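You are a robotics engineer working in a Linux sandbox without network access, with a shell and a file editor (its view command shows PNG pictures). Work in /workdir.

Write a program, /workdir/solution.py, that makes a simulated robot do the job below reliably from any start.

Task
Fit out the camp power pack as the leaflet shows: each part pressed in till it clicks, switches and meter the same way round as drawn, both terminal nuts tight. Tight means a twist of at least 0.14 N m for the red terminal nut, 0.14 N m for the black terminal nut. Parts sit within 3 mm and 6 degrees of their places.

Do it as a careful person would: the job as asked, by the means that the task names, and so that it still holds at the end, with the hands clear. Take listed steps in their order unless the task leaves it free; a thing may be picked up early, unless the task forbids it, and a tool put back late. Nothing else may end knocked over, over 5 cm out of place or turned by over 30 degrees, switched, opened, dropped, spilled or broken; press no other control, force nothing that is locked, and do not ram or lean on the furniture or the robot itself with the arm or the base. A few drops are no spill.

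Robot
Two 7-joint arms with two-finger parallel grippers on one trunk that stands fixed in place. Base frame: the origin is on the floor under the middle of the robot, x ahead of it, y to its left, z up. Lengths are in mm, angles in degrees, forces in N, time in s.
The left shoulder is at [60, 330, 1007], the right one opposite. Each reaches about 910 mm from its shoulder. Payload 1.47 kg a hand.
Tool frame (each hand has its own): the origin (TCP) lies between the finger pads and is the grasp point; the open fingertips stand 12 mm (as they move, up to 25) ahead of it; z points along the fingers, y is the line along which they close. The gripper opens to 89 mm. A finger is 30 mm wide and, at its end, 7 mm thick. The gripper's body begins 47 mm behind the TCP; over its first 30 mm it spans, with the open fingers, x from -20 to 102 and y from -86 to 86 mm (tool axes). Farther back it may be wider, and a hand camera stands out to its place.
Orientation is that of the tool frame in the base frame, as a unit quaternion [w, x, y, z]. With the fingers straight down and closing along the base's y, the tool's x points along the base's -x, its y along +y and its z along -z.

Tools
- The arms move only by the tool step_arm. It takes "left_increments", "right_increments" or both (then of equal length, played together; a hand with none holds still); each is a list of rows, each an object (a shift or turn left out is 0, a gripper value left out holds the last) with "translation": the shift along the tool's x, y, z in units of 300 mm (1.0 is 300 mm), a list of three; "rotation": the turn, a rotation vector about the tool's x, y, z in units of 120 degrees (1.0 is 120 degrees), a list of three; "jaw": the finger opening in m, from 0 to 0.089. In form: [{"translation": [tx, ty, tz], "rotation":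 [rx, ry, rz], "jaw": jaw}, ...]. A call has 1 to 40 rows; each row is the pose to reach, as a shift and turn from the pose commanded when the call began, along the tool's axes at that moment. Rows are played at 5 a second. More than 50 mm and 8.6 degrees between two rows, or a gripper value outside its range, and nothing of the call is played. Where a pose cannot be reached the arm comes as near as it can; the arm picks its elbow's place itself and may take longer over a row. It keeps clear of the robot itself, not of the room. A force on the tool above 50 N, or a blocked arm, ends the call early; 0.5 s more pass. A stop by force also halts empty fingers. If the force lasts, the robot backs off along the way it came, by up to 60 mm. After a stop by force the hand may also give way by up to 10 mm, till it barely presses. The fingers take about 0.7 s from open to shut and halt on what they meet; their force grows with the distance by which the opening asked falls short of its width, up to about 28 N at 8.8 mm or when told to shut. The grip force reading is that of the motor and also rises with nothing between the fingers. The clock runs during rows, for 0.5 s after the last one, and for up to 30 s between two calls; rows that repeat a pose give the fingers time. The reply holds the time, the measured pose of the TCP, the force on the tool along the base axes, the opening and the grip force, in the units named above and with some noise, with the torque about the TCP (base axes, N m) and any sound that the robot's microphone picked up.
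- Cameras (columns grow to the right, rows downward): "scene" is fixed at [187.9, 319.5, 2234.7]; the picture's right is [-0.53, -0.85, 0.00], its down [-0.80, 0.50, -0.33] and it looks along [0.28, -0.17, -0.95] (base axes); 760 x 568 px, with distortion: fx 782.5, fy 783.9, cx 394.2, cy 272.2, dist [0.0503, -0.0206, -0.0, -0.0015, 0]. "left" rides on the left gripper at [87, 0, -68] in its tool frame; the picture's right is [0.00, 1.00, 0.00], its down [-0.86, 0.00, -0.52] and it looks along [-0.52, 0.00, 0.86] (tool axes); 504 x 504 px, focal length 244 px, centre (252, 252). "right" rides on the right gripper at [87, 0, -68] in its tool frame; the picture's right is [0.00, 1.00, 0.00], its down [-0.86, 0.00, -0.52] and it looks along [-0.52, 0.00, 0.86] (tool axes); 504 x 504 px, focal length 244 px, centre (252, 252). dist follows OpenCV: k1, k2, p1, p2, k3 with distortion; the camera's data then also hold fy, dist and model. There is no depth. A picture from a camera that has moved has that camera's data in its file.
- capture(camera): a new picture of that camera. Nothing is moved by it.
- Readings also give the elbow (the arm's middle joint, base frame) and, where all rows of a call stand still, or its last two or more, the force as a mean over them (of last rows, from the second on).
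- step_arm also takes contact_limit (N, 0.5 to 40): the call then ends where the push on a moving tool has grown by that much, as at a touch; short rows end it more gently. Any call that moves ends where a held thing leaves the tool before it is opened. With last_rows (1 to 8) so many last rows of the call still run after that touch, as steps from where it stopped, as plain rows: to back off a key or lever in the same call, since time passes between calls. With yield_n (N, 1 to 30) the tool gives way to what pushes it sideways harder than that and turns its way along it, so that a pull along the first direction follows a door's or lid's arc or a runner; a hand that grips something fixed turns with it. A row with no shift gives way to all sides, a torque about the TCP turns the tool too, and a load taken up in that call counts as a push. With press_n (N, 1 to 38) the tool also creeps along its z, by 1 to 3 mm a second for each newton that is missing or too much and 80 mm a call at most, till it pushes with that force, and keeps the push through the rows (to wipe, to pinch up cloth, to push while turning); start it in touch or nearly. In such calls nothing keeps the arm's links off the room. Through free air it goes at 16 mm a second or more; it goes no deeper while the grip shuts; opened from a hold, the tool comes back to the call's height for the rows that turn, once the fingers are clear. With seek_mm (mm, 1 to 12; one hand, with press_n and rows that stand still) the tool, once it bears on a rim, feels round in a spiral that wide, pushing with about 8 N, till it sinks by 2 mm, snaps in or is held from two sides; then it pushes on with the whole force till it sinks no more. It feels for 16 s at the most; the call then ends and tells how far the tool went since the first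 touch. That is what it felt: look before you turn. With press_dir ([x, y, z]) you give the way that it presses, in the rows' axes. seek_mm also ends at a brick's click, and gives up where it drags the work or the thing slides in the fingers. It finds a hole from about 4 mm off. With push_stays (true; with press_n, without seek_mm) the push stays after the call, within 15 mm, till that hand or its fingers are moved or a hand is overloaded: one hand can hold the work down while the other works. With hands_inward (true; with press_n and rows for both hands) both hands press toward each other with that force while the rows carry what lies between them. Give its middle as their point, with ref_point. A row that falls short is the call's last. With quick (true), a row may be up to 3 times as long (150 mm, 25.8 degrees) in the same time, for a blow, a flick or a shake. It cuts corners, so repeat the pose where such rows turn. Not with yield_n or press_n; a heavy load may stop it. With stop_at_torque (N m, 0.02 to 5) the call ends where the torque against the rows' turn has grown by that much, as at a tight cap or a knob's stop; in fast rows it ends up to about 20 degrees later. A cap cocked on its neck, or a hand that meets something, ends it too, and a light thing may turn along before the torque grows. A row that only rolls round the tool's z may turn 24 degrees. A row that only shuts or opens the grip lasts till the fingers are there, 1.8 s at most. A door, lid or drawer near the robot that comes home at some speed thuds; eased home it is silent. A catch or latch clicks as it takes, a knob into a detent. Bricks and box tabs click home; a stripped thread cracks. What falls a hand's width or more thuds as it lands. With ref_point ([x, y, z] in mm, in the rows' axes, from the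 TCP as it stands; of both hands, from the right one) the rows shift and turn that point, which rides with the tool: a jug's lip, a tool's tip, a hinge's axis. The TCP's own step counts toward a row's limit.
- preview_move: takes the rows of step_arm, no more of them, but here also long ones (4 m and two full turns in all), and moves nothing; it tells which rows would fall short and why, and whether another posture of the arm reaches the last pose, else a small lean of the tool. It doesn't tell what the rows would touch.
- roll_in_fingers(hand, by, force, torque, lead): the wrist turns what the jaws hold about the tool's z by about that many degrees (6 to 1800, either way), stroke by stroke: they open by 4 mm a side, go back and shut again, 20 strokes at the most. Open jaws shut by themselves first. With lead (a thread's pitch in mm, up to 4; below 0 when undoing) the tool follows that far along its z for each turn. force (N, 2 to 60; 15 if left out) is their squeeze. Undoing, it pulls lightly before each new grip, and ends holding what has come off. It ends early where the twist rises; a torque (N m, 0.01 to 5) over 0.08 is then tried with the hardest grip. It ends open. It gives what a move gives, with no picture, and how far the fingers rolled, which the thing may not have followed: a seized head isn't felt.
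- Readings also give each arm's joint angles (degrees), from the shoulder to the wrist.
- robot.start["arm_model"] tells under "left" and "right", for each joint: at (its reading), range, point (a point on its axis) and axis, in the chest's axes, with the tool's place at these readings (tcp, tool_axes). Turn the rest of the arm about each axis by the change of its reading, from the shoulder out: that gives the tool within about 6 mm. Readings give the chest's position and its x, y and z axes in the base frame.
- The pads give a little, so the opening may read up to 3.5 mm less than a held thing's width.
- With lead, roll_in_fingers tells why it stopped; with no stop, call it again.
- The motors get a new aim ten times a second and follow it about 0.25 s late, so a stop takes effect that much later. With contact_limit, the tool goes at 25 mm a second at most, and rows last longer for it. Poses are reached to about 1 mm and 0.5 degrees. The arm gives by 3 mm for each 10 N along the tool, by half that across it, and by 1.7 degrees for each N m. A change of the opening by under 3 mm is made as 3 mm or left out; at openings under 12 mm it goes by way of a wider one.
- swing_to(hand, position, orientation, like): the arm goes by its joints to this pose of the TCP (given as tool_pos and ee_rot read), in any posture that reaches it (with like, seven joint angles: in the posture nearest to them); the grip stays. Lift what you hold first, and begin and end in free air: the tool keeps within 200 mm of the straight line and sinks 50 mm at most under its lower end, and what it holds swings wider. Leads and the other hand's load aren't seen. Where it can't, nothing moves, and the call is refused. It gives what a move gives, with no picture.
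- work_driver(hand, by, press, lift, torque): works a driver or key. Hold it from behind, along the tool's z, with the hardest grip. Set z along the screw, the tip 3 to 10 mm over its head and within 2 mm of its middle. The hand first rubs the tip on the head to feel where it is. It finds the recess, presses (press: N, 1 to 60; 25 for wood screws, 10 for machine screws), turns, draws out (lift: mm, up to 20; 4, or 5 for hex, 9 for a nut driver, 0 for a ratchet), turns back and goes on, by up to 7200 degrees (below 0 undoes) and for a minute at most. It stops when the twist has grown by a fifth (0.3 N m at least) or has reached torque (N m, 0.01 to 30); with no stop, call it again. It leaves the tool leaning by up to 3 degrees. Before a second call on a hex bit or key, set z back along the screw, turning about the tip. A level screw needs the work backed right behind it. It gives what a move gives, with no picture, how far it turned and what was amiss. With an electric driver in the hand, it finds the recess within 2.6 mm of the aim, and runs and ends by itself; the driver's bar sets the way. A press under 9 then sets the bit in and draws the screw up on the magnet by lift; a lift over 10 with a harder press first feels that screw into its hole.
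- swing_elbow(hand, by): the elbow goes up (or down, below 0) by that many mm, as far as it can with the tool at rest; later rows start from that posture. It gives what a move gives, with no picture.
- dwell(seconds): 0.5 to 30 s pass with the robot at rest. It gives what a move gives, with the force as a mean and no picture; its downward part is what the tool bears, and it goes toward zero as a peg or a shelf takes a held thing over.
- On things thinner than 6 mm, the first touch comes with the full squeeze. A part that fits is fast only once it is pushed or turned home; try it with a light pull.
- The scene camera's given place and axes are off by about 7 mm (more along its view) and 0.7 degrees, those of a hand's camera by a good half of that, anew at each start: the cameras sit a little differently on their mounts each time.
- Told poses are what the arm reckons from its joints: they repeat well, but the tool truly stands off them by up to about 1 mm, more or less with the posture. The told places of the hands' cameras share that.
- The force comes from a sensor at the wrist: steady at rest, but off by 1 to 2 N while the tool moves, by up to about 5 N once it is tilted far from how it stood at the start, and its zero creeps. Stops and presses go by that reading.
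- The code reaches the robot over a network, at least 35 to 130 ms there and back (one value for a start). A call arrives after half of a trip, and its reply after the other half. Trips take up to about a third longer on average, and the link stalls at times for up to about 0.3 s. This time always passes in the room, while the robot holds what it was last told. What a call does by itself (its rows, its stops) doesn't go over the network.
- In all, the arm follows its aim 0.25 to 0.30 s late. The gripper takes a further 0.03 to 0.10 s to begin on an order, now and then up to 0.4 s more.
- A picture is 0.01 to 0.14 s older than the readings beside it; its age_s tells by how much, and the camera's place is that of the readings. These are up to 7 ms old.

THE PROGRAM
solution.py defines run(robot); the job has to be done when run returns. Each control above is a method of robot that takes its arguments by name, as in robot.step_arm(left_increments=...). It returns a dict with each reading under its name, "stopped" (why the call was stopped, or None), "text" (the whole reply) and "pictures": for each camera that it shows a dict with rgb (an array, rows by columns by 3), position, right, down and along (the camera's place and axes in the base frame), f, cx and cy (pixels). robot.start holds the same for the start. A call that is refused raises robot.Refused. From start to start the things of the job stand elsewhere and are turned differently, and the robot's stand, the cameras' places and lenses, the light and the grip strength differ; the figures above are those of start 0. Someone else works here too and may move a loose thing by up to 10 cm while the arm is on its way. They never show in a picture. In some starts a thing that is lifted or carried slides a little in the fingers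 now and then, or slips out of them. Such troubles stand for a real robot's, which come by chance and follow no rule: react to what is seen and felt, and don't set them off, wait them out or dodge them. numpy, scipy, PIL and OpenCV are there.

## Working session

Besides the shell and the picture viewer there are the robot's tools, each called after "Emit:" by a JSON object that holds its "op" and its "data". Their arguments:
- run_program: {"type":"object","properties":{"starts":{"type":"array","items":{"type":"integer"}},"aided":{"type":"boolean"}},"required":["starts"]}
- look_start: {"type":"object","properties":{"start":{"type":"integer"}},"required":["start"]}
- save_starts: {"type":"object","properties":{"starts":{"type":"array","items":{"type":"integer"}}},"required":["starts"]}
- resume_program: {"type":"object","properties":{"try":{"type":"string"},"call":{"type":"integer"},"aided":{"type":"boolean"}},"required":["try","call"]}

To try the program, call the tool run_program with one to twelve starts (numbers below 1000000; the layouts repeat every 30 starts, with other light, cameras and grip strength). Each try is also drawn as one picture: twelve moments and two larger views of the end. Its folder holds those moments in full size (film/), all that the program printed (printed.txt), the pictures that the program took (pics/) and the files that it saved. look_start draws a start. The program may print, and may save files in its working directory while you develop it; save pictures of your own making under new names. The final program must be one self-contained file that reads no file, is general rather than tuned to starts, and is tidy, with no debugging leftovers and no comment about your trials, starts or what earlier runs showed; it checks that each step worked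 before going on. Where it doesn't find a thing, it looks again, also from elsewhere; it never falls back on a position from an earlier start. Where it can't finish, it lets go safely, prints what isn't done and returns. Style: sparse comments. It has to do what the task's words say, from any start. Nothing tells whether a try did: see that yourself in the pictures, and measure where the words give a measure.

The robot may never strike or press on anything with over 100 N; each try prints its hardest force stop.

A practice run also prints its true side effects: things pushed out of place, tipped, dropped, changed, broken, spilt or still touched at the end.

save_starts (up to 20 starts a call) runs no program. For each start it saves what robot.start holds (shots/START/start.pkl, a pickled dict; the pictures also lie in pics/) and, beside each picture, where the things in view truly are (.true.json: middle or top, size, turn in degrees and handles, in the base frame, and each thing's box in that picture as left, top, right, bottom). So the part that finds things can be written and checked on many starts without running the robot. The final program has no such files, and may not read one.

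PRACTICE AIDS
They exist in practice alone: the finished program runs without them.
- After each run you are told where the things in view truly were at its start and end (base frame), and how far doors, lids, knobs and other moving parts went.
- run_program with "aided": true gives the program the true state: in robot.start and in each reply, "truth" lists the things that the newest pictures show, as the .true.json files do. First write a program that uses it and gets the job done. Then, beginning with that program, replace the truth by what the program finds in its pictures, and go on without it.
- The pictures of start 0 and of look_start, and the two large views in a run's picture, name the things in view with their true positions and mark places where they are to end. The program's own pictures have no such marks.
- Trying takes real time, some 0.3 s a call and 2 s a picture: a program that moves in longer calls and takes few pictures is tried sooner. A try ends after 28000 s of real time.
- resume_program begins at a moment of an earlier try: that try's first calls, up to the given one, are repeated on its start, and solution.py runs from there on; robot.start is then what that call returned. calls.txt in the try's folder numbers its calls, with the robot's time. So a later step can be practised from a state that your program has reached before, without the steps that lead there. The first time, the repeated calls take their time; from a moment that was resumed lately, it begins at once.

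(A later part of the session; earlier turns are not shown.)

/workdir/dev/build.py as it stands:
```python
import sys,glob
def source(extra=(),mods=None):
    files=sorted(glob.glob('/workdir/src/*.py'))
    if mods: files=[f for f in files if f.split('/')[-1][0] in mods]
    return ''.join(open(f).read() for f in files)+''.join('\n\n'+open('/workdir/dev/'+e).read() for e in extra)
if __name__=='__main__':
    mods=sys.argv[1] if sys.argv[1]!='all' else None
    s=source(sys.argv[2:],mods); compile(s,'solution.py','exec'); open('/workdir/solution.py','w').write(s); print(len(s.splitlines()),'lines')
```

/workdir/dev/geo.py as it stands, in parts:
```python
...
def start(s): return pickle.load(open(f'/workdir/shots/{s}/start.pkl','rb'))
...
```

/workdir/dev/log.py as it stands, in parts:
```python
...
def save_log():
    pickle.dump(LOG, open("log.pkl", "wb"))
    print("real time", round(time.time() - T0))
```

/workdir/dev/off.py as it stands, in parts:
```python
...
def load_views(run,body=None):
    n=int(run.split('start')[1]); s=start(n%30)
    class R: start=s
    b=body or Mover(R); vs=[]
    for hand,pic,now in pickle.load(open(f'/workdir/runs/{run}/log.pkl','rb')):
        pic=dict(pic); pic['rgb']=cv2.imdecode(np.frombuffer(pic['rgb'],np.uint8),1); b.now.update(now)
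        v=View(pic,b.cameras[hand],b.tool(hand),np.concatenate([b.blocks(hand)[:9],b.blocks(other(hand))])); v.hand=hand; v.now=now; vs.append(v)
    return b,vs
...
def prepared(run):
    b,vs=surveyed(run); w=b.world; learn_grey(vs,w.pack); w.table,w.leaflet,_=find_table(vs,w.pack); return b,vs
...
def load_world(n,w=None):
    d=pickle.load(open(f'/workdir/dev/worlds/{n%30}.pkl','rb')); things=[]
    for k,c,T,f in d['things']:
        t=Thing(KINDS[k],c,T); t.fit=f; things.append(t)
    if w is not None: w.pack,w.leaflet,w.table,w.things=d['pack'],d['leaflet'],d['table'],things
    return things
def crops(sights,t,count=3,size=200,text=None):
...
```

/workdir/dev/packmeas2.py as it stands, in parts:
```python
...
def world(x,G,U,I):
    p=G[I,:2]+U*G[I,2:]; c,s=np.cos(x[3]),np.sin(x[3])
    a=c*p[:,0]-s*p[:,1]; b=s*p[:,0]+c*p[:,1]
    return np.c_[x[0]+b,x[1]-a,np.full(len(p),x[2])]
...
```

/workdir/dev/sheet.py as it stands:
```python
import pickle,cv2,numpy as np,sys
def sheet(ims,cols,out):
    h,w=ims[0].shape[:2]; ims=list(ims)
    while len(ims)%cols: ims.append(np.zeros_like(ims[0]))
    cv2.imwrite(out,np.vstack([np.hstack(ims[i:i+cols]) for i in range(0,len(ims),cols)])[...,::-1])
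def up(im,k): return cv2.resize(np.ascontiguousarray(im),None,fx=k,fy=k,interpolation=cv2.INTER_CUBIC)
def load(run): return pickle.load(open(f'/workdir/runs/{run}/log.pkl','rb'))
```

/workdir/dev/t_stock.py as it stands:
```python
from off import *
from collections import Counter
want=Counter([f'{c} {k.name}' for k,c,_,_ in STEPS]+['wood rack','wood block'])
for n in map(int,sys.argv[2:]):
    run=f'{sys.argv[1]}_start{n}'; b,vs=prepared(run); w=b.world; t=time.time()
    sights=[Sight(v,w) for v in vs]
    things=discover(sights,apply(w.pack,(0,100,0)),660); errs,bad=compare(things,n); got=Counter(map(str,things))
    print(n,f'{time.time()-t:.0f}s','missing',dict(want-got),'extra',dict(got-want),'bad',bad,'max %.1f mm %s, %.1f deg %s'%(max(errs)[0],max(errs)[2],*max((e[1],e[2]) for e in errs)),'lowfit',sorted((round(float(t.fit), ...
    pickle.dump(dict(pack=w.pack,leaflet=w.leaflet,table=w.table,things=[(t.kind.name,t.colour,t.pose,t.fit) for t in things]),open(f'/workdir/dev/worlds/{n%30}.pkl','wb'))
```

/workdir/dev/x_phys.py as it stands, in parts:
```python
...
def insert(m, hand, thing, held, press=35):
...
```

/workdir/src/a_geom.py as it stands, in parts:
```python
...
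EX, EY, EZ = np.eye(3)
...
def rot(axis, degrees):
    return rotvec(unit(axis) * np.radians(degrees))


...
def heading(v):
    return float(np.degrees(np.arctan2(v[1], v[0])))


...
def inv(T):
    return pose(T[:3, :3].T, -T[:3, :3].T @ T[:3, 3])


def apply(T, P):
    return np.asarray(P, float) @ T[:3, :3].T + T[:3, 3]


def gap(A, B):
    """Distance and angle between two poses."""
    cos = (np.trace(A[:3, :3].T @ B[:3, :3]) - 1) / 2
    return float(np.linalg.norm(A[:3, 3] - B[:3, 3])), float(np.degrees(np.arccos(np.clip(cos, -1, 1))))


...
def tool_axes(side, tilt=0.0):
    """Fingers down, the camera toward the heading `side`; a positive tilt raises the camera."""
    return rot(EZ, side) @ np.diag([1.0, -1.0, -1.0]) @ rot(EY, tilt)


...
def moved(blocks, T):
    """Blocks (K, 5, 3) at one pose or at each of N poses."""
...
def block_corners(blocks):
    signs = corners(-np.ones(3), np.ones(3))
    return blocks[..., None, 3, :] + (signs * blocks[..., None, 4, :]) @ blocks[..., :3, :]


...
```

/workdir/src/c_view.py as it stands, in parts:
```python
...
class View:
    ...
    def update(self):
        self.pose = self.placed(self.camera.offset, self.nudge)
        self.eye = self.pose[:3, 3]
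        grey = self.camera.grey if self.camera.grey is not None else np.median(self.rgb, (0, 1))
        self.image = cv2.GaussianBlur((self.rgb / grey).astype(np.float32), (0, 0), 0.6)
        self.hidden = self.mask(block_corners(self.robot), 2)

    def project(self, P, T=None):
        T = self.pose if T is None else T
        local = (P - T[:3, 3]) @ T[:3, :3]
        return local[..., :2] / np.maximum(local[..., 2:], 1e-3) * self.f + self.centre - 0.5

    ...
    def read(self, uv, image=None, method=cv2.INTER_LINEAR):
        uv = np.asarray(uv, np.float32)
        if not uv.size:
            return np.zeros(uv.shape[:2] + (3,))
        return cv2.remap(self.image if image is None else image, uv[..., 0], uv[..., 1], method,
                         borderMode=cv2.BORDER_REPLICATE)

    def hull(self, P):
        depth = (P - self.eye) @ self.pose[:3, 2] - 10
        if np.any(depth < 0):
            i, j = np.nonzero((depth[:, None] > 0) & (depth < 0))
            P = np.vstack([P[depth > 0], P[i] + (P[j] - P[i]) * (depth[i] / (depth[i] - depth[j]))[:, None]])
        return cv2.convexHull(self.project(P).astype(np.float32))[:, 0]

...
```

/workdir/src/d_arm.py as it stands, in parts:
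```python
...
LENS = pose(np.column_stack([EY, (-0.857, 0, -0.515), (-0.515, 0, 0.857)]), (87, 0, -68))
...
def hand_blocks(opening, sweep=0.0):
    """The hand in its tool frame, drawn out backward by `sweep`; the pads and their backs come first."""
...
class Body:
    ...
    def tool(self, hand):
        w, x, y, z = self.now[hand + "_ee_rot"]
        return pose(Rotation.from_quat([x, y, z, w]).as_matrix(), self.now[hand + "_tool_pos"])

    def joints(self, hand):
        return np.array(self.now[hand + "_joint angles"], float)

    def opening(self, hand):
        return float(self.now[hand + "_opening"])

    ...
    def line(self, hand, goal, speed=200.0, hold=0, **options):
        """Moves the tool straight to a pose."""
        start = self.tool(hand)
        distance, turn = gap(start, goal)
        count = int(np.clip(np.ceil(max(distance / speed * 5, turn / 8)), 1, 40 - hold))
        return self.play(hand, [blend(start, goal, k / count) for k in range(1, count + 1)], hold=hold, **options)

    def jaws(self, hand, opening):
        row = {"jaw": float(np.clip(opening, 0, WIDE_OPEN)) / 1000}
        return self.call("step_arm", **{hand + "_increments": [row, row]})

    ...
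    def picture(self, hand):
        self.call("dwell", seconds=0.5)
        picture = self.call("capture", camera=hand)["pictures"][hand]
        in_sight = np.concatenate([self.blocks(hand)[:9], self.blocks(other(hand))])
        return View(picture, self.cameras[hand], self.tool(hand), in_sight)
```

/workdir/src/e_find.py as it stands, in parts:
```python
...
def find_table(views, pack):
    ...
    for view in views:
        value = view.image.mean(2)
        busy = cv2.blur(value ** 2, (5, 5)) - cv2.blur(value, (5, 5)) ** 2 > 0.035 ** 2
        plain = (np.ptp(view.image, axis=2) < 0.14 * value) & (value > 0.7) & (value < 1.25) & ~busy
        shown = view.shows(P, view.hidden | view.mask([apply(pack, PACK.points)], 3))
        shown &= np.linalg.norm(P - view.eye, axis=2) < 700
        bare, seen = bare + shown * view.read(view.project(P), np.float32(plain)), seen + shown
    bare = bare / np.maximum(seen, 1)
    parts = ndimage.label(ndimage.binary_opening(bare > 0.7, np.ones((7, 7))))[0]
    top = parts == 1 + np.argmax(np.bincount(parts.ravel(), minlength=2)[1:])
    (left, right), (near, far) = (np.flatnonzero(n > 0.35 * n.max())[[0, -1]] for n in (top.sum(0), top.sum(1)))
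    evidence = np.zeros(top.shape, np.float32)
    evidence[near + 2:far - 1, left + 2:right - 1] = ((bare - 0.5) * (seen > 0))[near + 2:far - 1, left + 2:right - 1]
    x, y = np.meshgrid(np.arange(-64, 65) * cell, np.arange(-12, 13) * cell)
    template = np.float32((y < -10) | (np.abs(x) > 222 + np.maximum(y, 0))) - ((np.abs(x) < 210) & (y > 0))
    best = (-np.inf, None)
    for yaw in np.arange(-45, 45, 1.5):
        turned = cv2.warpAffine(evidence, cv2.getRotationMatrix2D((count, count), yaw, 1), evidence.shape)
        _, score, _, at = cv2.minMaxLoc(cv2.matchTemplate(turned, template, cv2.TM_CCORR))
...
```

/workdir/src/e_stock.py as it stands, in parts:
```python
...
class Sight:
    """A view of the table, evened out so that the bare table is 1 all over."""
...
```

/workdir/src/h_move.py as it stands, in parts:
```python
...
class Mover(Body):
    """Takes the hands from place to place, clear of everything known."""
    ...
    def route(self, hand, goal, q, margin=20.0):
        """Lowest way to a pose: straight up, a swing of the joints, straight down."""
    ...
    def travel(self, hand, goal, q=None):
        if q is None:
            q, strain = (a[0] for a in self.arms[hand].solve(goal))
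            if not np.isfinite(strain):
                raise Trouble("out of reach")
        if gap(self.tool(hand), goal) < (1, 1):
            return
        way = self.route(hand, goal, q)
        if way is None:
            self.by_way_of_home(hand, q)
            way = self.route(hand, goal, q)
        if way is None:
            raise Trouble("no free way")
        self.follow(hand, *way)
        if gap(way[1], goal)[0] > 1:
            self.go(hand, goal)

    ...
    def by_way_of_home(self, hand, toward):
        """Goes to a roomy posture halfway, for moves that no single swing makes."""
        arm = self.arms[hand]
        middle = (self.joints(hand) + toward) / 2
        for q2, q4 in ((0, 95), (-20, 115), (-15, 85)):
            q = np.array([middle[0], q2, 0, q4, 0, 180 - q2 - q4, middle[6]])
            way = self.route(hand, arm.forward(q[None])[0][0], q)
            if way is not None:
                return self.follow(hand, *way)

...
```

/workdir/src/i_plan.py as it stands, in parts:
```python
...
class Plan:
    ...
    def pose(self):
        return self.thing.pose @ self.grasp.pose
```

```bash
cd /workdir/dev; cat > /tmp/t25.py <<'E'
import sys; sys.path.insert(0,'/workdir/dev')
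from off import *
for n in range(30):
    s=start(n); print(n,s['left_joint angles'],s['right_joint angles'])
print(start(25)['arm_model']['left']['range'])
for n in range(30):
    try:
        d=pickle.load(open(f'/workdir/dev/worlds/{n}.pkl','rb')); print(n,apply(inv(d['pack']),d['table'])[[0,2],:2].round().tolist(),(inv(d['pack'])@d['leaflet'])[:3,3].round(), round(heading((inv(d['pack'])@d['leaflet'])[:3,0])), [(t[0],apply(inv(d['pack']),t[2][:3,3])[:2].round().tolist()) for t in d['things'] if t[0] in('rack','block')])
    except Exception as e: print(n,e)
E
python /tmp/t25.py | sed 's/array//g'
```

```text
0 [38.6, -16.7, -14.7, 125.5, -4.5, 70.8, -153.9] [57.3, -24.5, -19.6, 115.3, -8.0, 87.8, -140.2]
1 [52.9, -9.7, -23.2, 112.7, -3.9, 76.3, -149.1] [82.1, -30.4, -48.9, 122.1, -22.8, 79.8, -138.3]
2 [81.7, -46.0, -45.5, 124.6, -31.0, 91.1, -134.3] [57.6, -21.9, -19.5, 119.2, -7.2, 81.6, -139.6]
3 [63.7, -30.2, -24.6, 116.9, -12.1, 91.1, -138.0] [46.2, -15.3, -8.1, 112.6, -2.2, 82.5, -141.3]
4 [38.3, -15.5, -1.5, 115.3, -0.4, 80.1, -143.1] [75.5, -39.8, -43.8, 126.0, -26.5, 85.5, -138.7]
5 [76.7, -39.5, -43.3, 122.5, -25.9, 88.7, -138.6] [44.9, -14.6, -6.8, 110.6, -1.8, 83.9, -141.5]
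6 [72.5, -20.9, -41.9, 119.6, -14.1, 76.6, -144.3] [48.2, -9.0, -19.1, 115.9, -3.0, 72.7, -149.7]
7 [80.1, -49.6, -43.8, 125.5, -31.9, 94.1, -134.3] [54.0, -20.5, -16.3, 116.4, -5.7, 83.5, -140.7]
8 [42.2, -14.2, -4.2, 113.7, -1.0, 80.5, -141.7] [-58.8, -32.4, 41.0, 119.0, 20.7, 86.9, 156.3]
9 [39.5, -15.4, -14.4, 120.1, -3.9, 74.9, -153.3] [58.5, -26.9, -21.2, 120.8, -9.5, 84.7, -139.7]
10 [49.6, -15.3, -10.9, 110.9, -2.9, 84.2, -140.7] [92.9, -35.4, -53.9, 105.8, -28.1, 96.1, -138.4]
11 [40.1, -10.7, -12.8, 119.4, -2.5, 71.0, -151.7] [79.8, -32.7, -46.2, 120.4, -23.1, 84.0, -138.8]
12 [-55.2, -36.4, 40.0, 129.6, 22.8, 80.6, 154.8] [36.7, -11.9, 1.4, 105.6, 0.3, 86.4, -141.9]
13 [82.6, -48.0, -43.7, 121.3, -31.1, 96.4, -133.8] [46.7, -16.8, -9.3, 109.4, -2.7, 87.1, -142.0]
14 [37.0, -10.7, 2.0, 107.2, 0.4, 83.4, -141.1] [72.8, -46.1, -39.4, 123.2, -27.3, 94.8, -139.2]
15 [83.5, -34.6, -51.1, 126.7, -26.9, 78.1, -136.0] [84.2, -17.1, -50.8, 116.5, -13.7, 75.0, -142.0]
16 [49.3, -14.9, -10.5, 113.6, -2.9, 81.2, -140.4] [77.3, -36.5, -44.3, 122.3, -24.6, 86.0, -139.0]
17 [39.9, -13.4, -13.7, 119.4, -3.3, 73.5, -152.6] [89.9, -45.4, -55.6, 123.5, -36.1, 87.0, -133.5]
18 [67.7, -39.8, -39.5, 128.0, -24.1, 85.2, -142.5] [84.5, -25.5, -50.1, 117.6, -19.7, 79.9, -139.1]
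19 [62.5, -28.4, -23.9, 118.0, -11.1, 88.3, -138.4] [45.8, -15.8, -7.9, 114.5, -2.2, 81.2, -141.5]
20 [84.9, -43.7, -43.8, 114.5, -28.9, 98.8, -134.7] [55.4, -19.2, -16.9, 113.3, -5.5, 85.2, -140.2]
21 [65.6, -45.2, -35.6, 123.5, -24.5, 95.2, -143.6] [13.1, 3.1, 15.0, 103.6, -0.8, 73.4, -151.6]
22 [83.0, -41.0, -46.7, 121.7, -28.6, 89.2, -135.2] [54.6, -19.7, -16.5, 112.9, -5.5, 86.1, -140.6]
23 [38.3, -20.2, -15.9, 126.4, -5.7, 73.2, -155.1] [63.3, -32.4, -24.6, 118.9, -12.8, 91.0, -138.0]
24 [81.2, -48.6, -45.0, 125.9, -32.2, 92.3, -133.7] [22.4, -2.7, 4.1, 110.8, 0.2, 71.8, -153.5]
25 [-89.9, 48.4, 114.5, 116.6, -43.0, 88.9, -144.1] [6.9, 6.8, 23.9, 92.3, -2.8, 81.5, -148.9]
26 [65.8, -40.7, -50.3, 121.8, -30.2, 87.4, -155.2] [45.1, -13.6, -6.7, 106.3, -1.6, 87.2, -141.3]
27 [67.3, -36.4, -37.0, 119.7, -20.9, 90.7, -144.2] [53.1, -17.7, -14.6, 113.0, -4.4, 84.2, -140.4]
28 [35.5, -26.8, -15.9, 123.2, -7.2, 82.7, -157.8] [85.9, -22.4, -51.0, 115.1, -17.6, 79.9, -139.8]
29 [60.2, -21.6, -21.0, 111.8, -7.6, 88.5, -139.3] [81.0, -31.1, -47.2, 120.2, -22.5, 82.7, -138.8]
[[-175.0, 175.0], [-116.0, 118.0], [-175.0, 175.0], [-3.0, 181.0], [-175.0, 175.0], [-95.0, 178.0], [-175.0, 175.0]]
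0 [[-644.0, -208.0], [644.0, 396.0]] [-86. 238. -80.] -12 [('rack', [-325.0, -104.0]), ('block', [396.0, 63.0])]
1 [[-644.0, -208.0], [644.0, 392.0]] [-22. 270. -80.] 7 [('rack', [-325.0, -104.0]), ('block', [395.0, 64.0])]
2 [[-644.0, -208.0], [644.0, 412.0]] [102. 269. -80.] 1 [('rack', [-325.0, -104.0]), ('block', [395.0, 65.0])]
3 [[-644.0, -208.0], [644.0, 400.0]] [ 53. 250. -80.] 7 [('rack', [-326.0, -104.0]), ('block', [395.0, 63.0])]
4 [[-620.0, -208.0], [644.0, 396.0]] [-84. 285. -79.] 3 [('rack', [-324.0, -106.0]), ('block', [395.0, 66.0])]
5 [[-644.0, -208.0], [644.0, 396.0]] [ 30. 293. -79.] -1 [('rack', [-325.0, -106.0]), ('block', [396.0, 66.0])]
6 [[-644.0, -208.0], [644.0, 408.0]] [137. 241. -80.] 10 [('rack', [-325.0, -105.0]), ('block', [395.0, 65.0])]
7 [[-644.0, -208.0], [644.0, 392.0]] [-59. 241. -80.] 5 [('rack', [-324.0, -105.0]), ('block', [396.0, 66.0])]
8 [[-644.0, -208.0], [644.0, 388.0]] [-96. 258. -80.] 8 [('rack', [-324.0, -107.0]), ('block', [394.0, 68.0])]
9 [[-644.0, -208.0], [644.0, 396.0]] [ 76. 248. -79.] -11 [('rack', [-326.0, -105.0]), ('block', [395.0, 64.0])]
10 [[-644.0, -208.0], [644.0, 424.0]] [ 46. 276. -79.] 4 [('rack', [-325.0, -105.0]), ('block', [391.0, 86.0])]
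11 [[-644.0, -208.0], [644.0, 404.0]] [  2. 230. -80.] -2 [('rack', [-325.0, -105.0]), ('block', [396.0, 64.0])]
12 [[-644.0, -208.0], [644.0, 408.0]] [-108.  254.  -80.] -3 [('rack', [-324.0, -105.0]), ('block', [394.0, 66.0])]
13 [[156.0, -208.0], [644.0, 496.0]] [242.  35. -81.] 7 []
14 [[144.0, -208.0], [644.0, 496.0]] [398.  55. -70.] -37 []
15 [[-644.0, -208.0], [644.0, 404.0]] [-60. 239. -80.] 3 [('rack', [-324.0, -104.0]), ('block', [394.0, 64.0])]
16 [[-644.0, -208.0], [644.0, 400.0]] [-42. 274. -79.] -3 [('rack', [-324.0, -105.0]), ('block', [395.0, 65.0])]
17 [[-644.0, -208.0], [644.0, 376.0]] [ 84. 264. -80.] -4 [('rack', [-326.0, -103.0]), ('block', [395.0, 63.0])]
18 [[-644.0, -208.0], [644.0, 420.0]] [-126.  243.  -80.] -12 [('rack', [-326.0, -105.0]), ('block', [396.0, 65.0])]
19 [[64.0, -208.0], [644.0, 408.0]] [438. 412. -80.] -3 [('block', [394.0, 68.0])]
20 [[-644.0, -208.0], [644.0, 408.0]] [-43. 243. -80.] 16 [('rack', [-326.0, -104.0]), ('block', [395.0, 64.0])]
21 [[-644.0, -208.0], [644.0, 416.0]] [  8. 276. -80.] -1 [('rack', [-325.0, -104.0]), ('block', [395.0, 64.0])]
22 [[-644.0, -208.0], [644.0, 416.0]] [-59. 215. -80.] -2 [('rack', [-320.0, -102.0]), ('block', [395.0, 66.0])]
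23 [[-644.0, -208.0], [644.0, 408.0]] [116. 235. -80.] -2 [('rack', [-326.0, -104.0]), ('block', [396.0, 65.0])]
24 [[-644.0, -208.0], [644.0, 400.0]] [  4. 230. -79.] 3 [('rack', [-326.0, -104.0]), ('block', [396.0, 65.0])]
25 [Errno 2] No such file or directory: '/workdir/dev/worlds/25.pkl'
26 [[-644.0, -208.0], [644.0, 404.0]] [ 47. 246. -80.] -13 [('rack', [-324.0, -104.0]), ('block', [394.0, 66.0])]
27 [[-644.0, -208.0], [644.0, 404.0]] [ 22. 189. -80.] 9 [('rack', [-325.0, -106.0]), ('block', [395.0, 66.0])]
28 [[-644.0, -208.0], [644.0, 428.0]] [ 13. 253. -80.] -6 [('rack', [-324.0, -105.0]), ('block', [394.0, 67.0])]
29 [[-644.0, -208.0], [644.0, 412.0]] [ 44. 272. -80.] 3 [('rack', [-326.0, -105.0]), ('block', [395.0, 64.0])]
```

```bash
cd /workdir; python - <<'E'
import re
p='src/e_find.py'; s=open(p).read()
old=s[s.index("    parts = ndimage.label("):s.index("    (left, right), (near, far)")]
new='''    top = ndimage.binary_opening(bare > 0.7, np.ones((7, 7)))
    about = np.all(np.abs(apply(inv(pack), P)[..., :2]) < (330, 170), axis=2)
    parts = ndimage.label(top | about)[0]
    top &= parts == parts[about][0]
'''
s=s.replace(old,new); open(p,'w').write(s)
p='src/h_move.py'; s=open(p).read()
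old=s[s.index("        middle = (self.joints(hand) + toward) / 2"):s.index("            way = self.route(hand, arm.forward")]
new='''        for share, (q2, q4) in itertools.product((0.5, 0.0), ((0, 95), (-20, 115), (-15, 85))):
            middle = self.joints(hand) + share * (toward - self.joints(hand))
            q = np.array([middle[0] + middle[2], q2, 0, q4, 0, 180 - q2 - q4, middle[6]])
'''
s=s.replace(old,new); open(p,'w').write(s)
E
cd dev; export OMP_NUM_THREADS=1 OPENBLAS_NUM_THREADS=1; python t_stock.py 019 13 14 > /tmp/s1.txt 2>&1 &
cd /workdir/dev; export OMP_NUM_THREADS=1 OPENBLAS_NUM_THREADS=1; python t_stock.py 019 19; wait; cat /tmp/s1.txt
cat > /tmp/t.py <<'E'
import sys; sys.path.insert(0,'/workdir/dev')
from off import *
ims=[]
for run,name in (('019_start12','orange fuse'),('019_start12','grey relay'),('019_start20','green fuse'),('020_start27','green fuse')):
    n=int(run.split('start')[1]); b,vs=prepared(run); sights=[Sight(v,b.world) for v in vs]; things=load_world(n)
    t=min([t for t in things if str(t)==name],key=lambda t:t.fit); print(run,t,apply(inv(b.world.pack),t.middle).round(),t.fit,t.rest)
    ims+=crops(sights,t,4)
sheet(ims,4,'/tmp/a.png')
E
python /tmp/t.py
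```

```text
19 20s missing {} extra {} bad [] max 1.9 mm yellow fuse, 2.9 deg yellow switch lowfit [(0.43, 'clear cover'), (0.43, 'red switch')] share (0.56, 'white volt meter')
13 20s missing {} extra {} bad [] max 1.6 mm blue fuse, 7.5 deg red fuse lowfit [(0.5, 'wood rack'), (0.51, 'clear cover')] share (0.46, 'black lighter outlet')
14 19s missing {} extra {} bad [] max 2.8 mm grey relay, 5.5 deg grey relay lowfit [(0.4, 'grey relay'), (0.45, 'blue USB outlet')] share (0.62, 'black lighter outlet')
019_start12 orange fuse [-185. -121.  -82.] 0.6947638770396224 0
019_start12 grey relay [136. 126. -72.] 0.3203806456852651 0
019_start20 green fuse [-110. -203.  -80.] 0.7650840874977537 0
020_start27 green fuse [-148. -196.  -80.] 0.760550399753699 0
```

View /tmp/a.png

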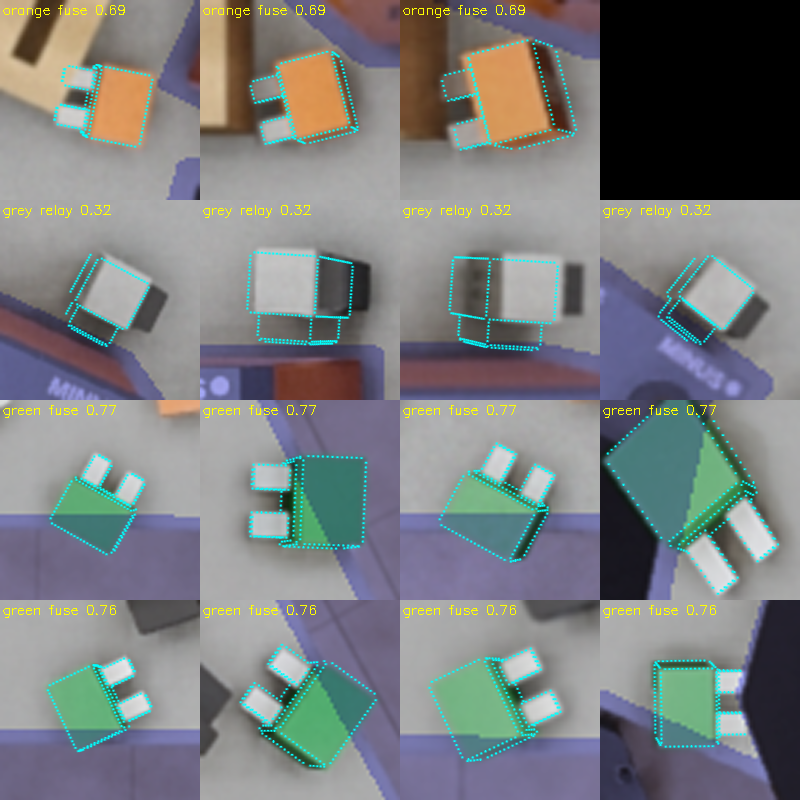

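```bash
cd /workdir/dev; export OMP_NUM_THREADS=1 OPENBLAS_NUM_THREADS=1; python t_plan.py 0 1 2 3 4 5 6 7 8 9 10 11 12 13 14 > /tmp/p1.txt 2>&1 & 
cd /workdir/dev; export OMP_NUM_THREADS=1 OPENBLAS_NUM_THREADS=1; python t_plan.py 15 16 17 18 19 20 21 22 23 24 26 27 28 29 > /tmp/p2.txt 2>&1; wait; cat /tmp/p1.txt /tmp/p2.txt | python -c "
import sys,re
for l in sys.stdin:
    w=re.findall(r'\S+?:\S*?(?:FAIL\(.*?\)|[lr][\d.]+!?)(?= |$)',l.strip())
    print(l.split()[0],l.split()[1],' '.join(f'{i}={x}' for i,x in enumerate(w) if 'FAIL' in x or '>' in x or '!' in x))
"
```

```text
0 17s 14=fu:l9>l3.2 15=fu:l8>l3.1 16=fu:r7>r3.1 18=co:FAIL(clear cover [-298.  127.])
1 10s 12=fu:l9>l3.4 13=fu:FAIL(yellow fuse [-339. -154.])
2 15s 3=li:FAIL(black lighter outlet [ 95. 182.]) 6=sw:l6>r2.7 7=sw:l7>r2.6 9=sw:r8>r2.5 13=fu:l7>l3.6 16=fu:FAIL(red fuse [-147.  187.]) 18=co:FAIL(clear cover [-289.  235.])
3 45s 6=sw:r8>r2.6 7=sw:l8>l2.7 16=fu:l8>l3.2 18=co:FAIL(clear cover [-31. 148.]) 19=ke:r8>r3.3
4 17s 11=re:r7>r2.6 16=fu:r7>l2.9 17=fu:r9>l3.2
5 18s 6=sw:l8>l2.7 9=sw:l6>l2.6 14=fu:l8>l3.0
6 23s 7=sw:l7>l2.7 9=sw:l7>l2.8 13=fu:FAIL(yellow fuse [-199.  -61.])
7 12s 15=fu:r9>r3.0
8 22s 7=sw:r9>r2.7 11=re:r7>r2.2
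9 18s 7=sw:l5>l2.7 13=fu:l8>l2.9 14=fu:r9>r3.1 17=fu:r7>r3.4
10 38s 9=sw:l5>l2.7 11=re:r6>r2.7 14=fu:l9>l2.9 15=fu:l6>l3.0 16=fu:l9>l3.0 17=fu:l9>l3.4 19=ke:r5>r3.1
11 17s 6=sw:r7>r2.6 7=sw:l6>l2.8 13=fu:FAIL(yellow fuse [-189.  -48.])
12 18s 6=sw:FAIL(blue switch [ 34. 184.]) 7=sw:FAIL(yellow switch [-72. 144.]) 10=re:r5>r2.3 11=re:FAIL(grey relay [136. 126.]) 14=fu:r8>r2.9 15=fu:l9>l3.1 16=fu:l6>l3.1
13 12s 3=li:FAIL(black lighter outlet [231.  46.]) 4=US:FAIL(blue USB outlet [ 480. -134.]) 6=sw:FAIL(blue switch [-13. 154.]) 7=sw:r17>r2.6 9=sw:l12>l3.8 11=re:FAIL(grey relay [ 82. 151.]) 13=fu:r10>r3.0 17=fu:r10>r3.2
14 20s 8=sw:l10>l2.6 13=fu:l7>l3.1 14=fu:l9>l3.1
15 19s 4=US:r6>l3.0 6=sw:l8>r2.7 7=sw:l8>r2.9 9=sw:l10>l3.7 11=re:r7>r3.0 13=fu:l13>l3.6 14=fu:FAIL(green fuse [-22. 158.]) 15=fu:l11>l3.1 16=fu:l10>l3.1 17=fu:FAIL(blue fuse [-239.  -57.])
16 20s 1=nu:FAIL(black nut [ 62. 178.]) 8=sw:l8>l2.7 11=re:FAIL(grey relay [302.  66.]) 16=fu:l9>l3.0
17 18s 11=re:r6>r2.1 13=fu:r16>r3.0 16=fu:r8>l3.0 17=fu:l7>l3.3
18 12s 8=sw:r9>r2.6
19 15s 9=sw:r6>r2.5 13=fu:r9>l3.0 14=fu:l9>l3.0 16=fu:l8>l3.0
20 25s 6=sw:l9>r2.8 8=sw:l6>l2.9 11=re:r6>r2.2 13=fu:r7>r3.0 15=fu:r7>r3.0 16=fu:l9>l3.2
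21 18s 6=sw:l9>r2.5 8=sw:l7>l2.6 12=fu:r8>r3.2 13=fu:l8>l3.2 17=fu:l8>l3.4
22 12s 3=li:r6>l1.6 14=fu:FAIL(green fuse [-113.  155.]) 16=fu:FAIL(red fuse [-332.  -55.]) 17=fu:l10>l3.3
23 13s 1=nu:r10>r3.1 11=re:l8>l2.2 13=fu:l12>l3.0 16=fu:l14>l2.9 18=co:FAIL(clear cover [-335.  142.]) 19=ke:FAIL(red key [367. -37.])
24 21s 7=sw:r9>r2.6 9=sw:FAIL(red switch [  1. 181.]) 13=fu:l8>l3.2 14=fu:l13>l3.3
26 12s 4=US:r6>l1.6 6=sw:l8>r2.8 12=fu:l9>r3.4 13=fu:l9>l3.5 19=ke:FAIL(red key [217.  22.])
27 32s 7=sw:l7>l3.4 8=sw:r9>r2.5 9=sw:r7>r2.7
28 13s 13=fu:r9>r3.0 14=fu:l10>l3.1 15=fu:l6>l3.0 18=co:FAIL(clear cover [-23. 157.])
29 18s 11=re:FAIL(grey relay [ 18. 160.]) 13=fu:r10>r3.2 16=fu:l7>l3.2
```

```bash
cd /workdir; cat > dev/x_hand.py <<'E'
def run(robot):
    m = Mover(robot)
    m.world.pack = pose(rot(EZ, -89.94), (404.6, -50, 825))
    try:
        m.jaws("right", 30)
        for side in (180, 90, 0, 135):
            m.travel("right", pose(tool_axes(side, 0), (430, -120, 930)))
            R = tool_axes(90, 0) @ rot(EY, 0)
            R = np.column_stack([(0, 0.515, 0.857), (-1, 0, 0), (0, -0.857, 0.515)])
            R = rot(EX, -59) @ tool_axes(90, 0) if False else tool_axes(90, -50)
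            target = np.array((430, -120, 1020.))
            m.travel("left", pose(R, target - R @ (LENS[:3, 3] + 330 * LENS[:3, 2])))
            m.picture("left")
    finally:
        save_log()
E
python - <<'E'
import sys; sys.path.insert(0,'/workdir/dev')
from off import *
for t in (50,-50):
    R=tool_axes(90,t); print(t,(R@LENS[:3,2]).round(2),R[:,2].round(2))
E
python dev/build.py all log.py x_hand.py
```

```text
50 [ 0.    0.33 -0.95] [ 0.    0.77 -0.64]
-50 [-0.   -0.99 -0.16] [-0.   -0.77 -0.64]
1591 lines
```

Emit:
{"op": "run_program", "data": {"starts": [1]}}

```text
start 1: the program ran to its end; ended at 13 s after 11 calls; force stops 0; side effects: none; picture: runs/021_start1/film.png
truly, at the start (base frame, mm): yellow blade fuse middle [552.0, 67.0, 744.0], turned 102.0 degrees; yellow blade fuse middle [250.0, 288.0, 744.0], turned 18.0 degrees; green blade fuse middle [212.0, 303.0, 744.0], turned 151.0 degrees; orange blade fuse middle [224.0, 174.0, 744.0], turned 174.0 degrees; red blade fuse middle [391.0, 191.0, 744.0], turned -102.0 degrees; blue blade fuse middle [599.0, 209.0, 744.0], turned 25.0 degrees; blue switch module middle [595.0, 132.0, 751.0], turned 161.0 degrees; yellow switch module middle [278.0, 487.0, 751.0], turned 122.0 degrees; green switch module middle [366.0, 443.0, 751.0], turned -17.0 degrees; red switch module middle [573.0, 352.0, 751.0], turned 146.0 degrees; lighter outlet middle [283.0, -355.0, 754.0], turned 106.0 degrees; lighter outlet middle [243.0, -285.0, 754.0], turned -127.0 degrees; usb outlet middle [582.0, -478.0, 754.0], turned 68.0 degrees; volt meter middle [250.0, -26.0, 754.0], turned -122.0 degrees; grey relay middle [401.0, -317.0, 754.0], turned -4.0 degrees; grey relay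 middle [299.0, -527.0, 754.0], turned -116.0 degrees
truly, at the end (base frame, mm): yellow blade fuse middle [552.0, 67.0, 744.0], turned 102.0 degrees; yellow blade fuse middle [250.0, 288.0, 744.0], turned 18.0 degrees; green blade fuse middle [212.0, 303.0, 744.0], turned 151.0 degrees; orange blade fuse middle [224.0, 174.0, 744.0], turned 174.0 degrees; red blade fuse middle [391.0, 191.0, 744.0], turned -102.0 degrees; blue blade fuse middle [599.0, 209.0, 744.0], turned 25.0 degrees; blue switch module middle [595.0, 132.0, 751.0], turned 161.0 degrees; yellow switch module middle [278.0, 487.0, 751.0], turned 122.0 degrees; green switch module middle [366.0, 443.0, 751.0], turned -17.0 degrees; red switch module middle [573.0, 352.0, 751.0], turned 146.0 degrees; lighter outlet middle [283.0, -355.0, 754.0], turned 106.0 degrees; lighter outlet middle [243.0, -285.0, 754.0], turned -127.0 degrees; usb outlet middle [582.0, -478.0, 754.0], turned 68.0 degrees; volt meter middle [250.0, -26.0, 754.0], turned -122.0 degrees; grey relay middle [401.0, -317.0, 754.0], turned -4.0 degrees; grey relay middle [299.0, -527.0, 754.0], turned -116.0 degrees
real time 10
```

```bash
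cd /workdir/dev; cat > /tmp/t.py <<'E'
import sys; sys.path.insert(0,'/workdir/dev')
from off import *
b,vs=load_views('021_start1'); b.cameras['left'].offset=np.array([-3.3138, -.051, 6.4029, .0052, .0027, -.0066]); ims=[]
for v in vs:
    v.update(); k=3; im=up(v.rgb,k).copy(); b.now.update(v.now)
    for blk in moved(hand_blocks(b.opening('right')),b.tool('right')):
        h=v.hull(block_corners(blk)); cv2.polylines(im,[np.int32(((h+.5)*k)*16)],True,(255,255,0),1,cv2.LINE_AA,4)
    ims.append(np.ascontiguousarray(im[150*k:360*k,140*k:365*k][::-1,::-1]))
sheet(ims,2,'/tmp/a.png')
E
python /tmp/t.py
```

```text
(no output)
```

View /tmp/a.png

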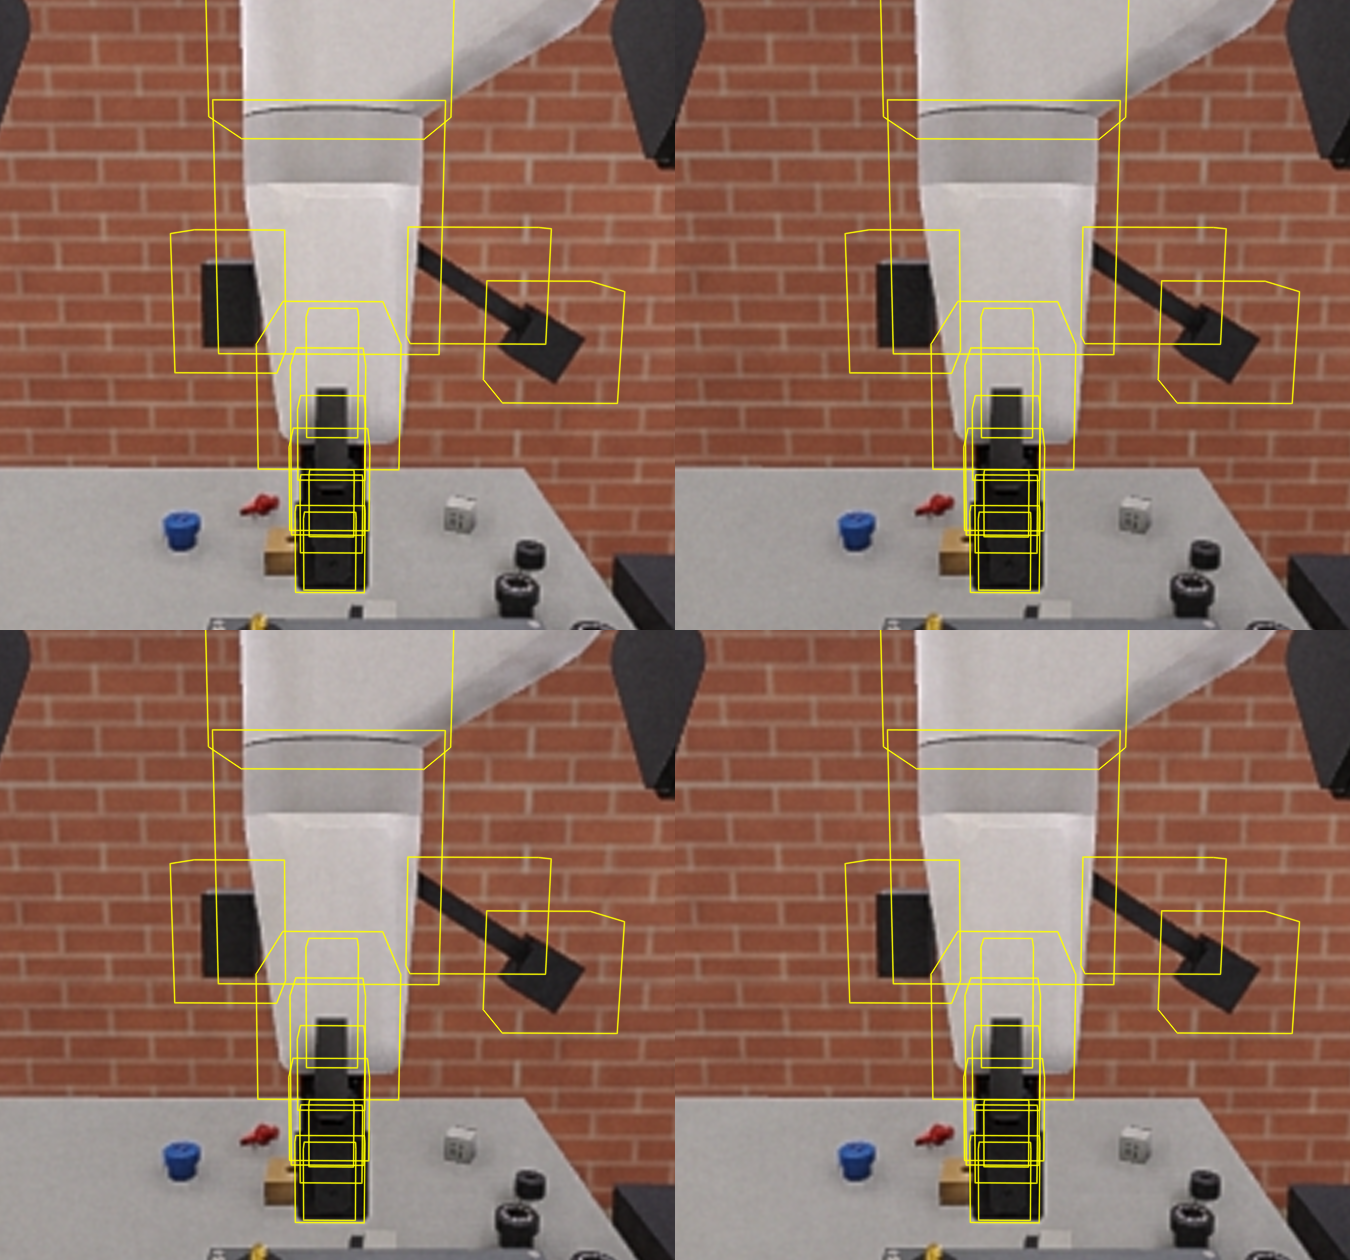

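```bash
cd /workdir; python - <<'E'
p='src/h_move.py'; s=open(p).read()
s=s.replace("if gap(self.tool(hand), goal) < (1, 1):","if max(gap(self.tool(hand), goal)) < 1:"); open(p,'w').write(s)
E
cat > dev/x_hand.py <<'E'
def run(robot):
    m = Mover(robot)
    m.world.pack = pose(rot(EZ, -89.94), (404.6, -50, 825))
    try:
        R = tool_axes(90, -58)
        target = np.array((430, -120, 1085.))
        m.travel("right", pose(tool_axes(180, 0), (430, -120, 1030)))
        m.travel("left", pose(R, target - R @ (LENS[:3, 3] + 235 * LENS[:3, 2])))
        for side, opening in ((180, 30), (270, 0), (270, 20), (270, 45), (270, 88), (0, 30), (315, 30)):
            m.jaws("right", opening)
            m.travel("right", pose(tool_axes(side, 0), (430, -120, 1030)))
            m.picture("left")
    finally:
        save_log()
E
python dev/build.py all log.py x_hand.py
```

```text
1590 lines
```

Emit:
{"op": "run_program", "data": {"starts": [1]}}

```text
start 1: the program ran to its end; ended at 39 s after 30 calls; force stops 0; side effects: none; picture: runs/022_start1/film.png
truly, at the start (base frame, mm): yellow blade fuse middle [552.0, 67.0, 744.0], turned 102.0 degrees; yellow blade fuse middle [250.0, 288.0, 744.0], turned 18.0 degrees; green blade fuse middle [212.0, 303.0, 744.0], turned 151.0 degrees; orange blade fuse middle [224.0, 174.0, 744.0], turned 174.0 degrees; red blade fuse middle [391.0, 191.0, 744.0], turned -102.0 degrees; blue blade fuse middle [599.0, 209.0, 744.0], turned 25.0 degrees; blue switch module middle [595.0, 132.0, 751.0], turned 161.0 degrees; yellow switch module middle [278.0, 487.0, 751.0], turned 122.0 degrees; green switch module middle [366.0, 443.0, 751.0], turned -17.0 degrees; red switch module middle [573.0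, 352.0, 751.0], turned 146.0 degrees; lighter outlet middle [283.0, -355.0, 754.0], turned 106.0 degrees; lighter outlet middle [243.0, -285.0, 754.0], turned -127.0 degrees; usb outlet middle [582.0, -478.0, 754.0], turned 68.0 degrees; volt meter middle [250.0, -26.0, 754.0], turned -122.0 degrees; grey relay middle [401.0, -317.0, 754.0], turned -4.0 degrees; grey relay middle [299.0, -527.0, 754.0], turned -116.0 degrees
truly, at the end (base frame, mm): yellow blade fuse middle [552.0, 67.0, 744.0], turned 102.0 degrees; yellow blade fuse middle [250.0, 288.0, 744.0], turned 18.0 degrees; green blade fuse middle [212.0, 303.0, 744.0], turned 151.0 degrees; orange blade fuse middle [224.0, 174.0, 744.0], turned 174.0 degrees; red blade fuse middle [391.0, 191.0, 744.0], turned -102.0 degrees; blue blade fuse middle [599.0, 209.0, 744.0], turned 25.0 degrees; blue switch module middle [595.0, 132.0, 751.0], turned 161.0 degrees; yellow switch module middle [278.0, 487.0, 751.0], turned 122.0 degrees; green switch module middle [366.0, 443.0, 751.0], turned -17.0 degrees; red switch module middle [573.0, 352.0, 751.0], turned 146.0 degrees; lighter outlet middle [283.0, -355.0, 754.0], turned 106.0 degrees; lighter outlet middle [243.0, -285.0, 754.0], turned -127.0 degrees; usb outlet middle [582.0, -478.0, 754.0], turned 68.0 degrees; volt meter middle [250.0, -26.0, 754.0], turned -122.0 degrees; grey relay middle [401.0, -317.0, 754.0], turned -4.0 degrees; grey relay middle [299.0, -527.0, 754.0], turned -116.0 degrees
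real time 37
```

```bash
cd /workdir/dev; cat > /tmp/t.py <<'E'
import sys; sys.path.insert(0,'/workdir/dev')
from off import *
b,vs=load_views('022_start1'); b.cameras['left'].offset=np.array([-3.3138, -.051, 6.4029, .0052, .0027, -.0066]); ims=[]
for i in (0,1,3):
    v=vs[i]; v.update(); b.now.update(v.now); T=b.tool('right'); k=2.6
    ax=0 if i in(0,5) else 1
    lo=-80 if ax==0 else -100
    a,z=np.meshgrid(np.arange(lo,lo+200,1/k),np.arange(-190,40,1/k)); P=np.zeros(a.shape+(3,)); P[...,ax]=a; P[...,2]=z
    im=v.read(v.project(apply(T,P)),v.rgb,cv2.INTER_CUBIC); im=np.uint8(255*(im/255.)**.6).copy()
    for g in range(lo,lo+200,20): cv2.line(im,(int((g-lo)*k),0),(int((g-lo)*k),2000),(0,255,255) if g==0 else (0,160,0),1); cv2.putText(im,str(g),(int((g-lo)*k),10),0,.35,(0,0,255),1)
    for g in range(-180,40,20): cv2.line(im,(0,int((g+190)*k)),(2000,int((g+190)*k)),(0,160,0),1); cv2.putText(im,str(g),(0,int((g+190)*k)),0,.35,(0,0,255),1)
    print(i,b.opening('right'),apply(inv(T),v.eye).round()); ims.append(im)
sheet(ims,3,'/tmp/a.png')
E
python /tmp/t.py
```

```text
0 30.0 [  3. 228. -60.]
1 0.0 [-227.    2.  -61.]
3 44.8 [-227.    3.  -61.]
```

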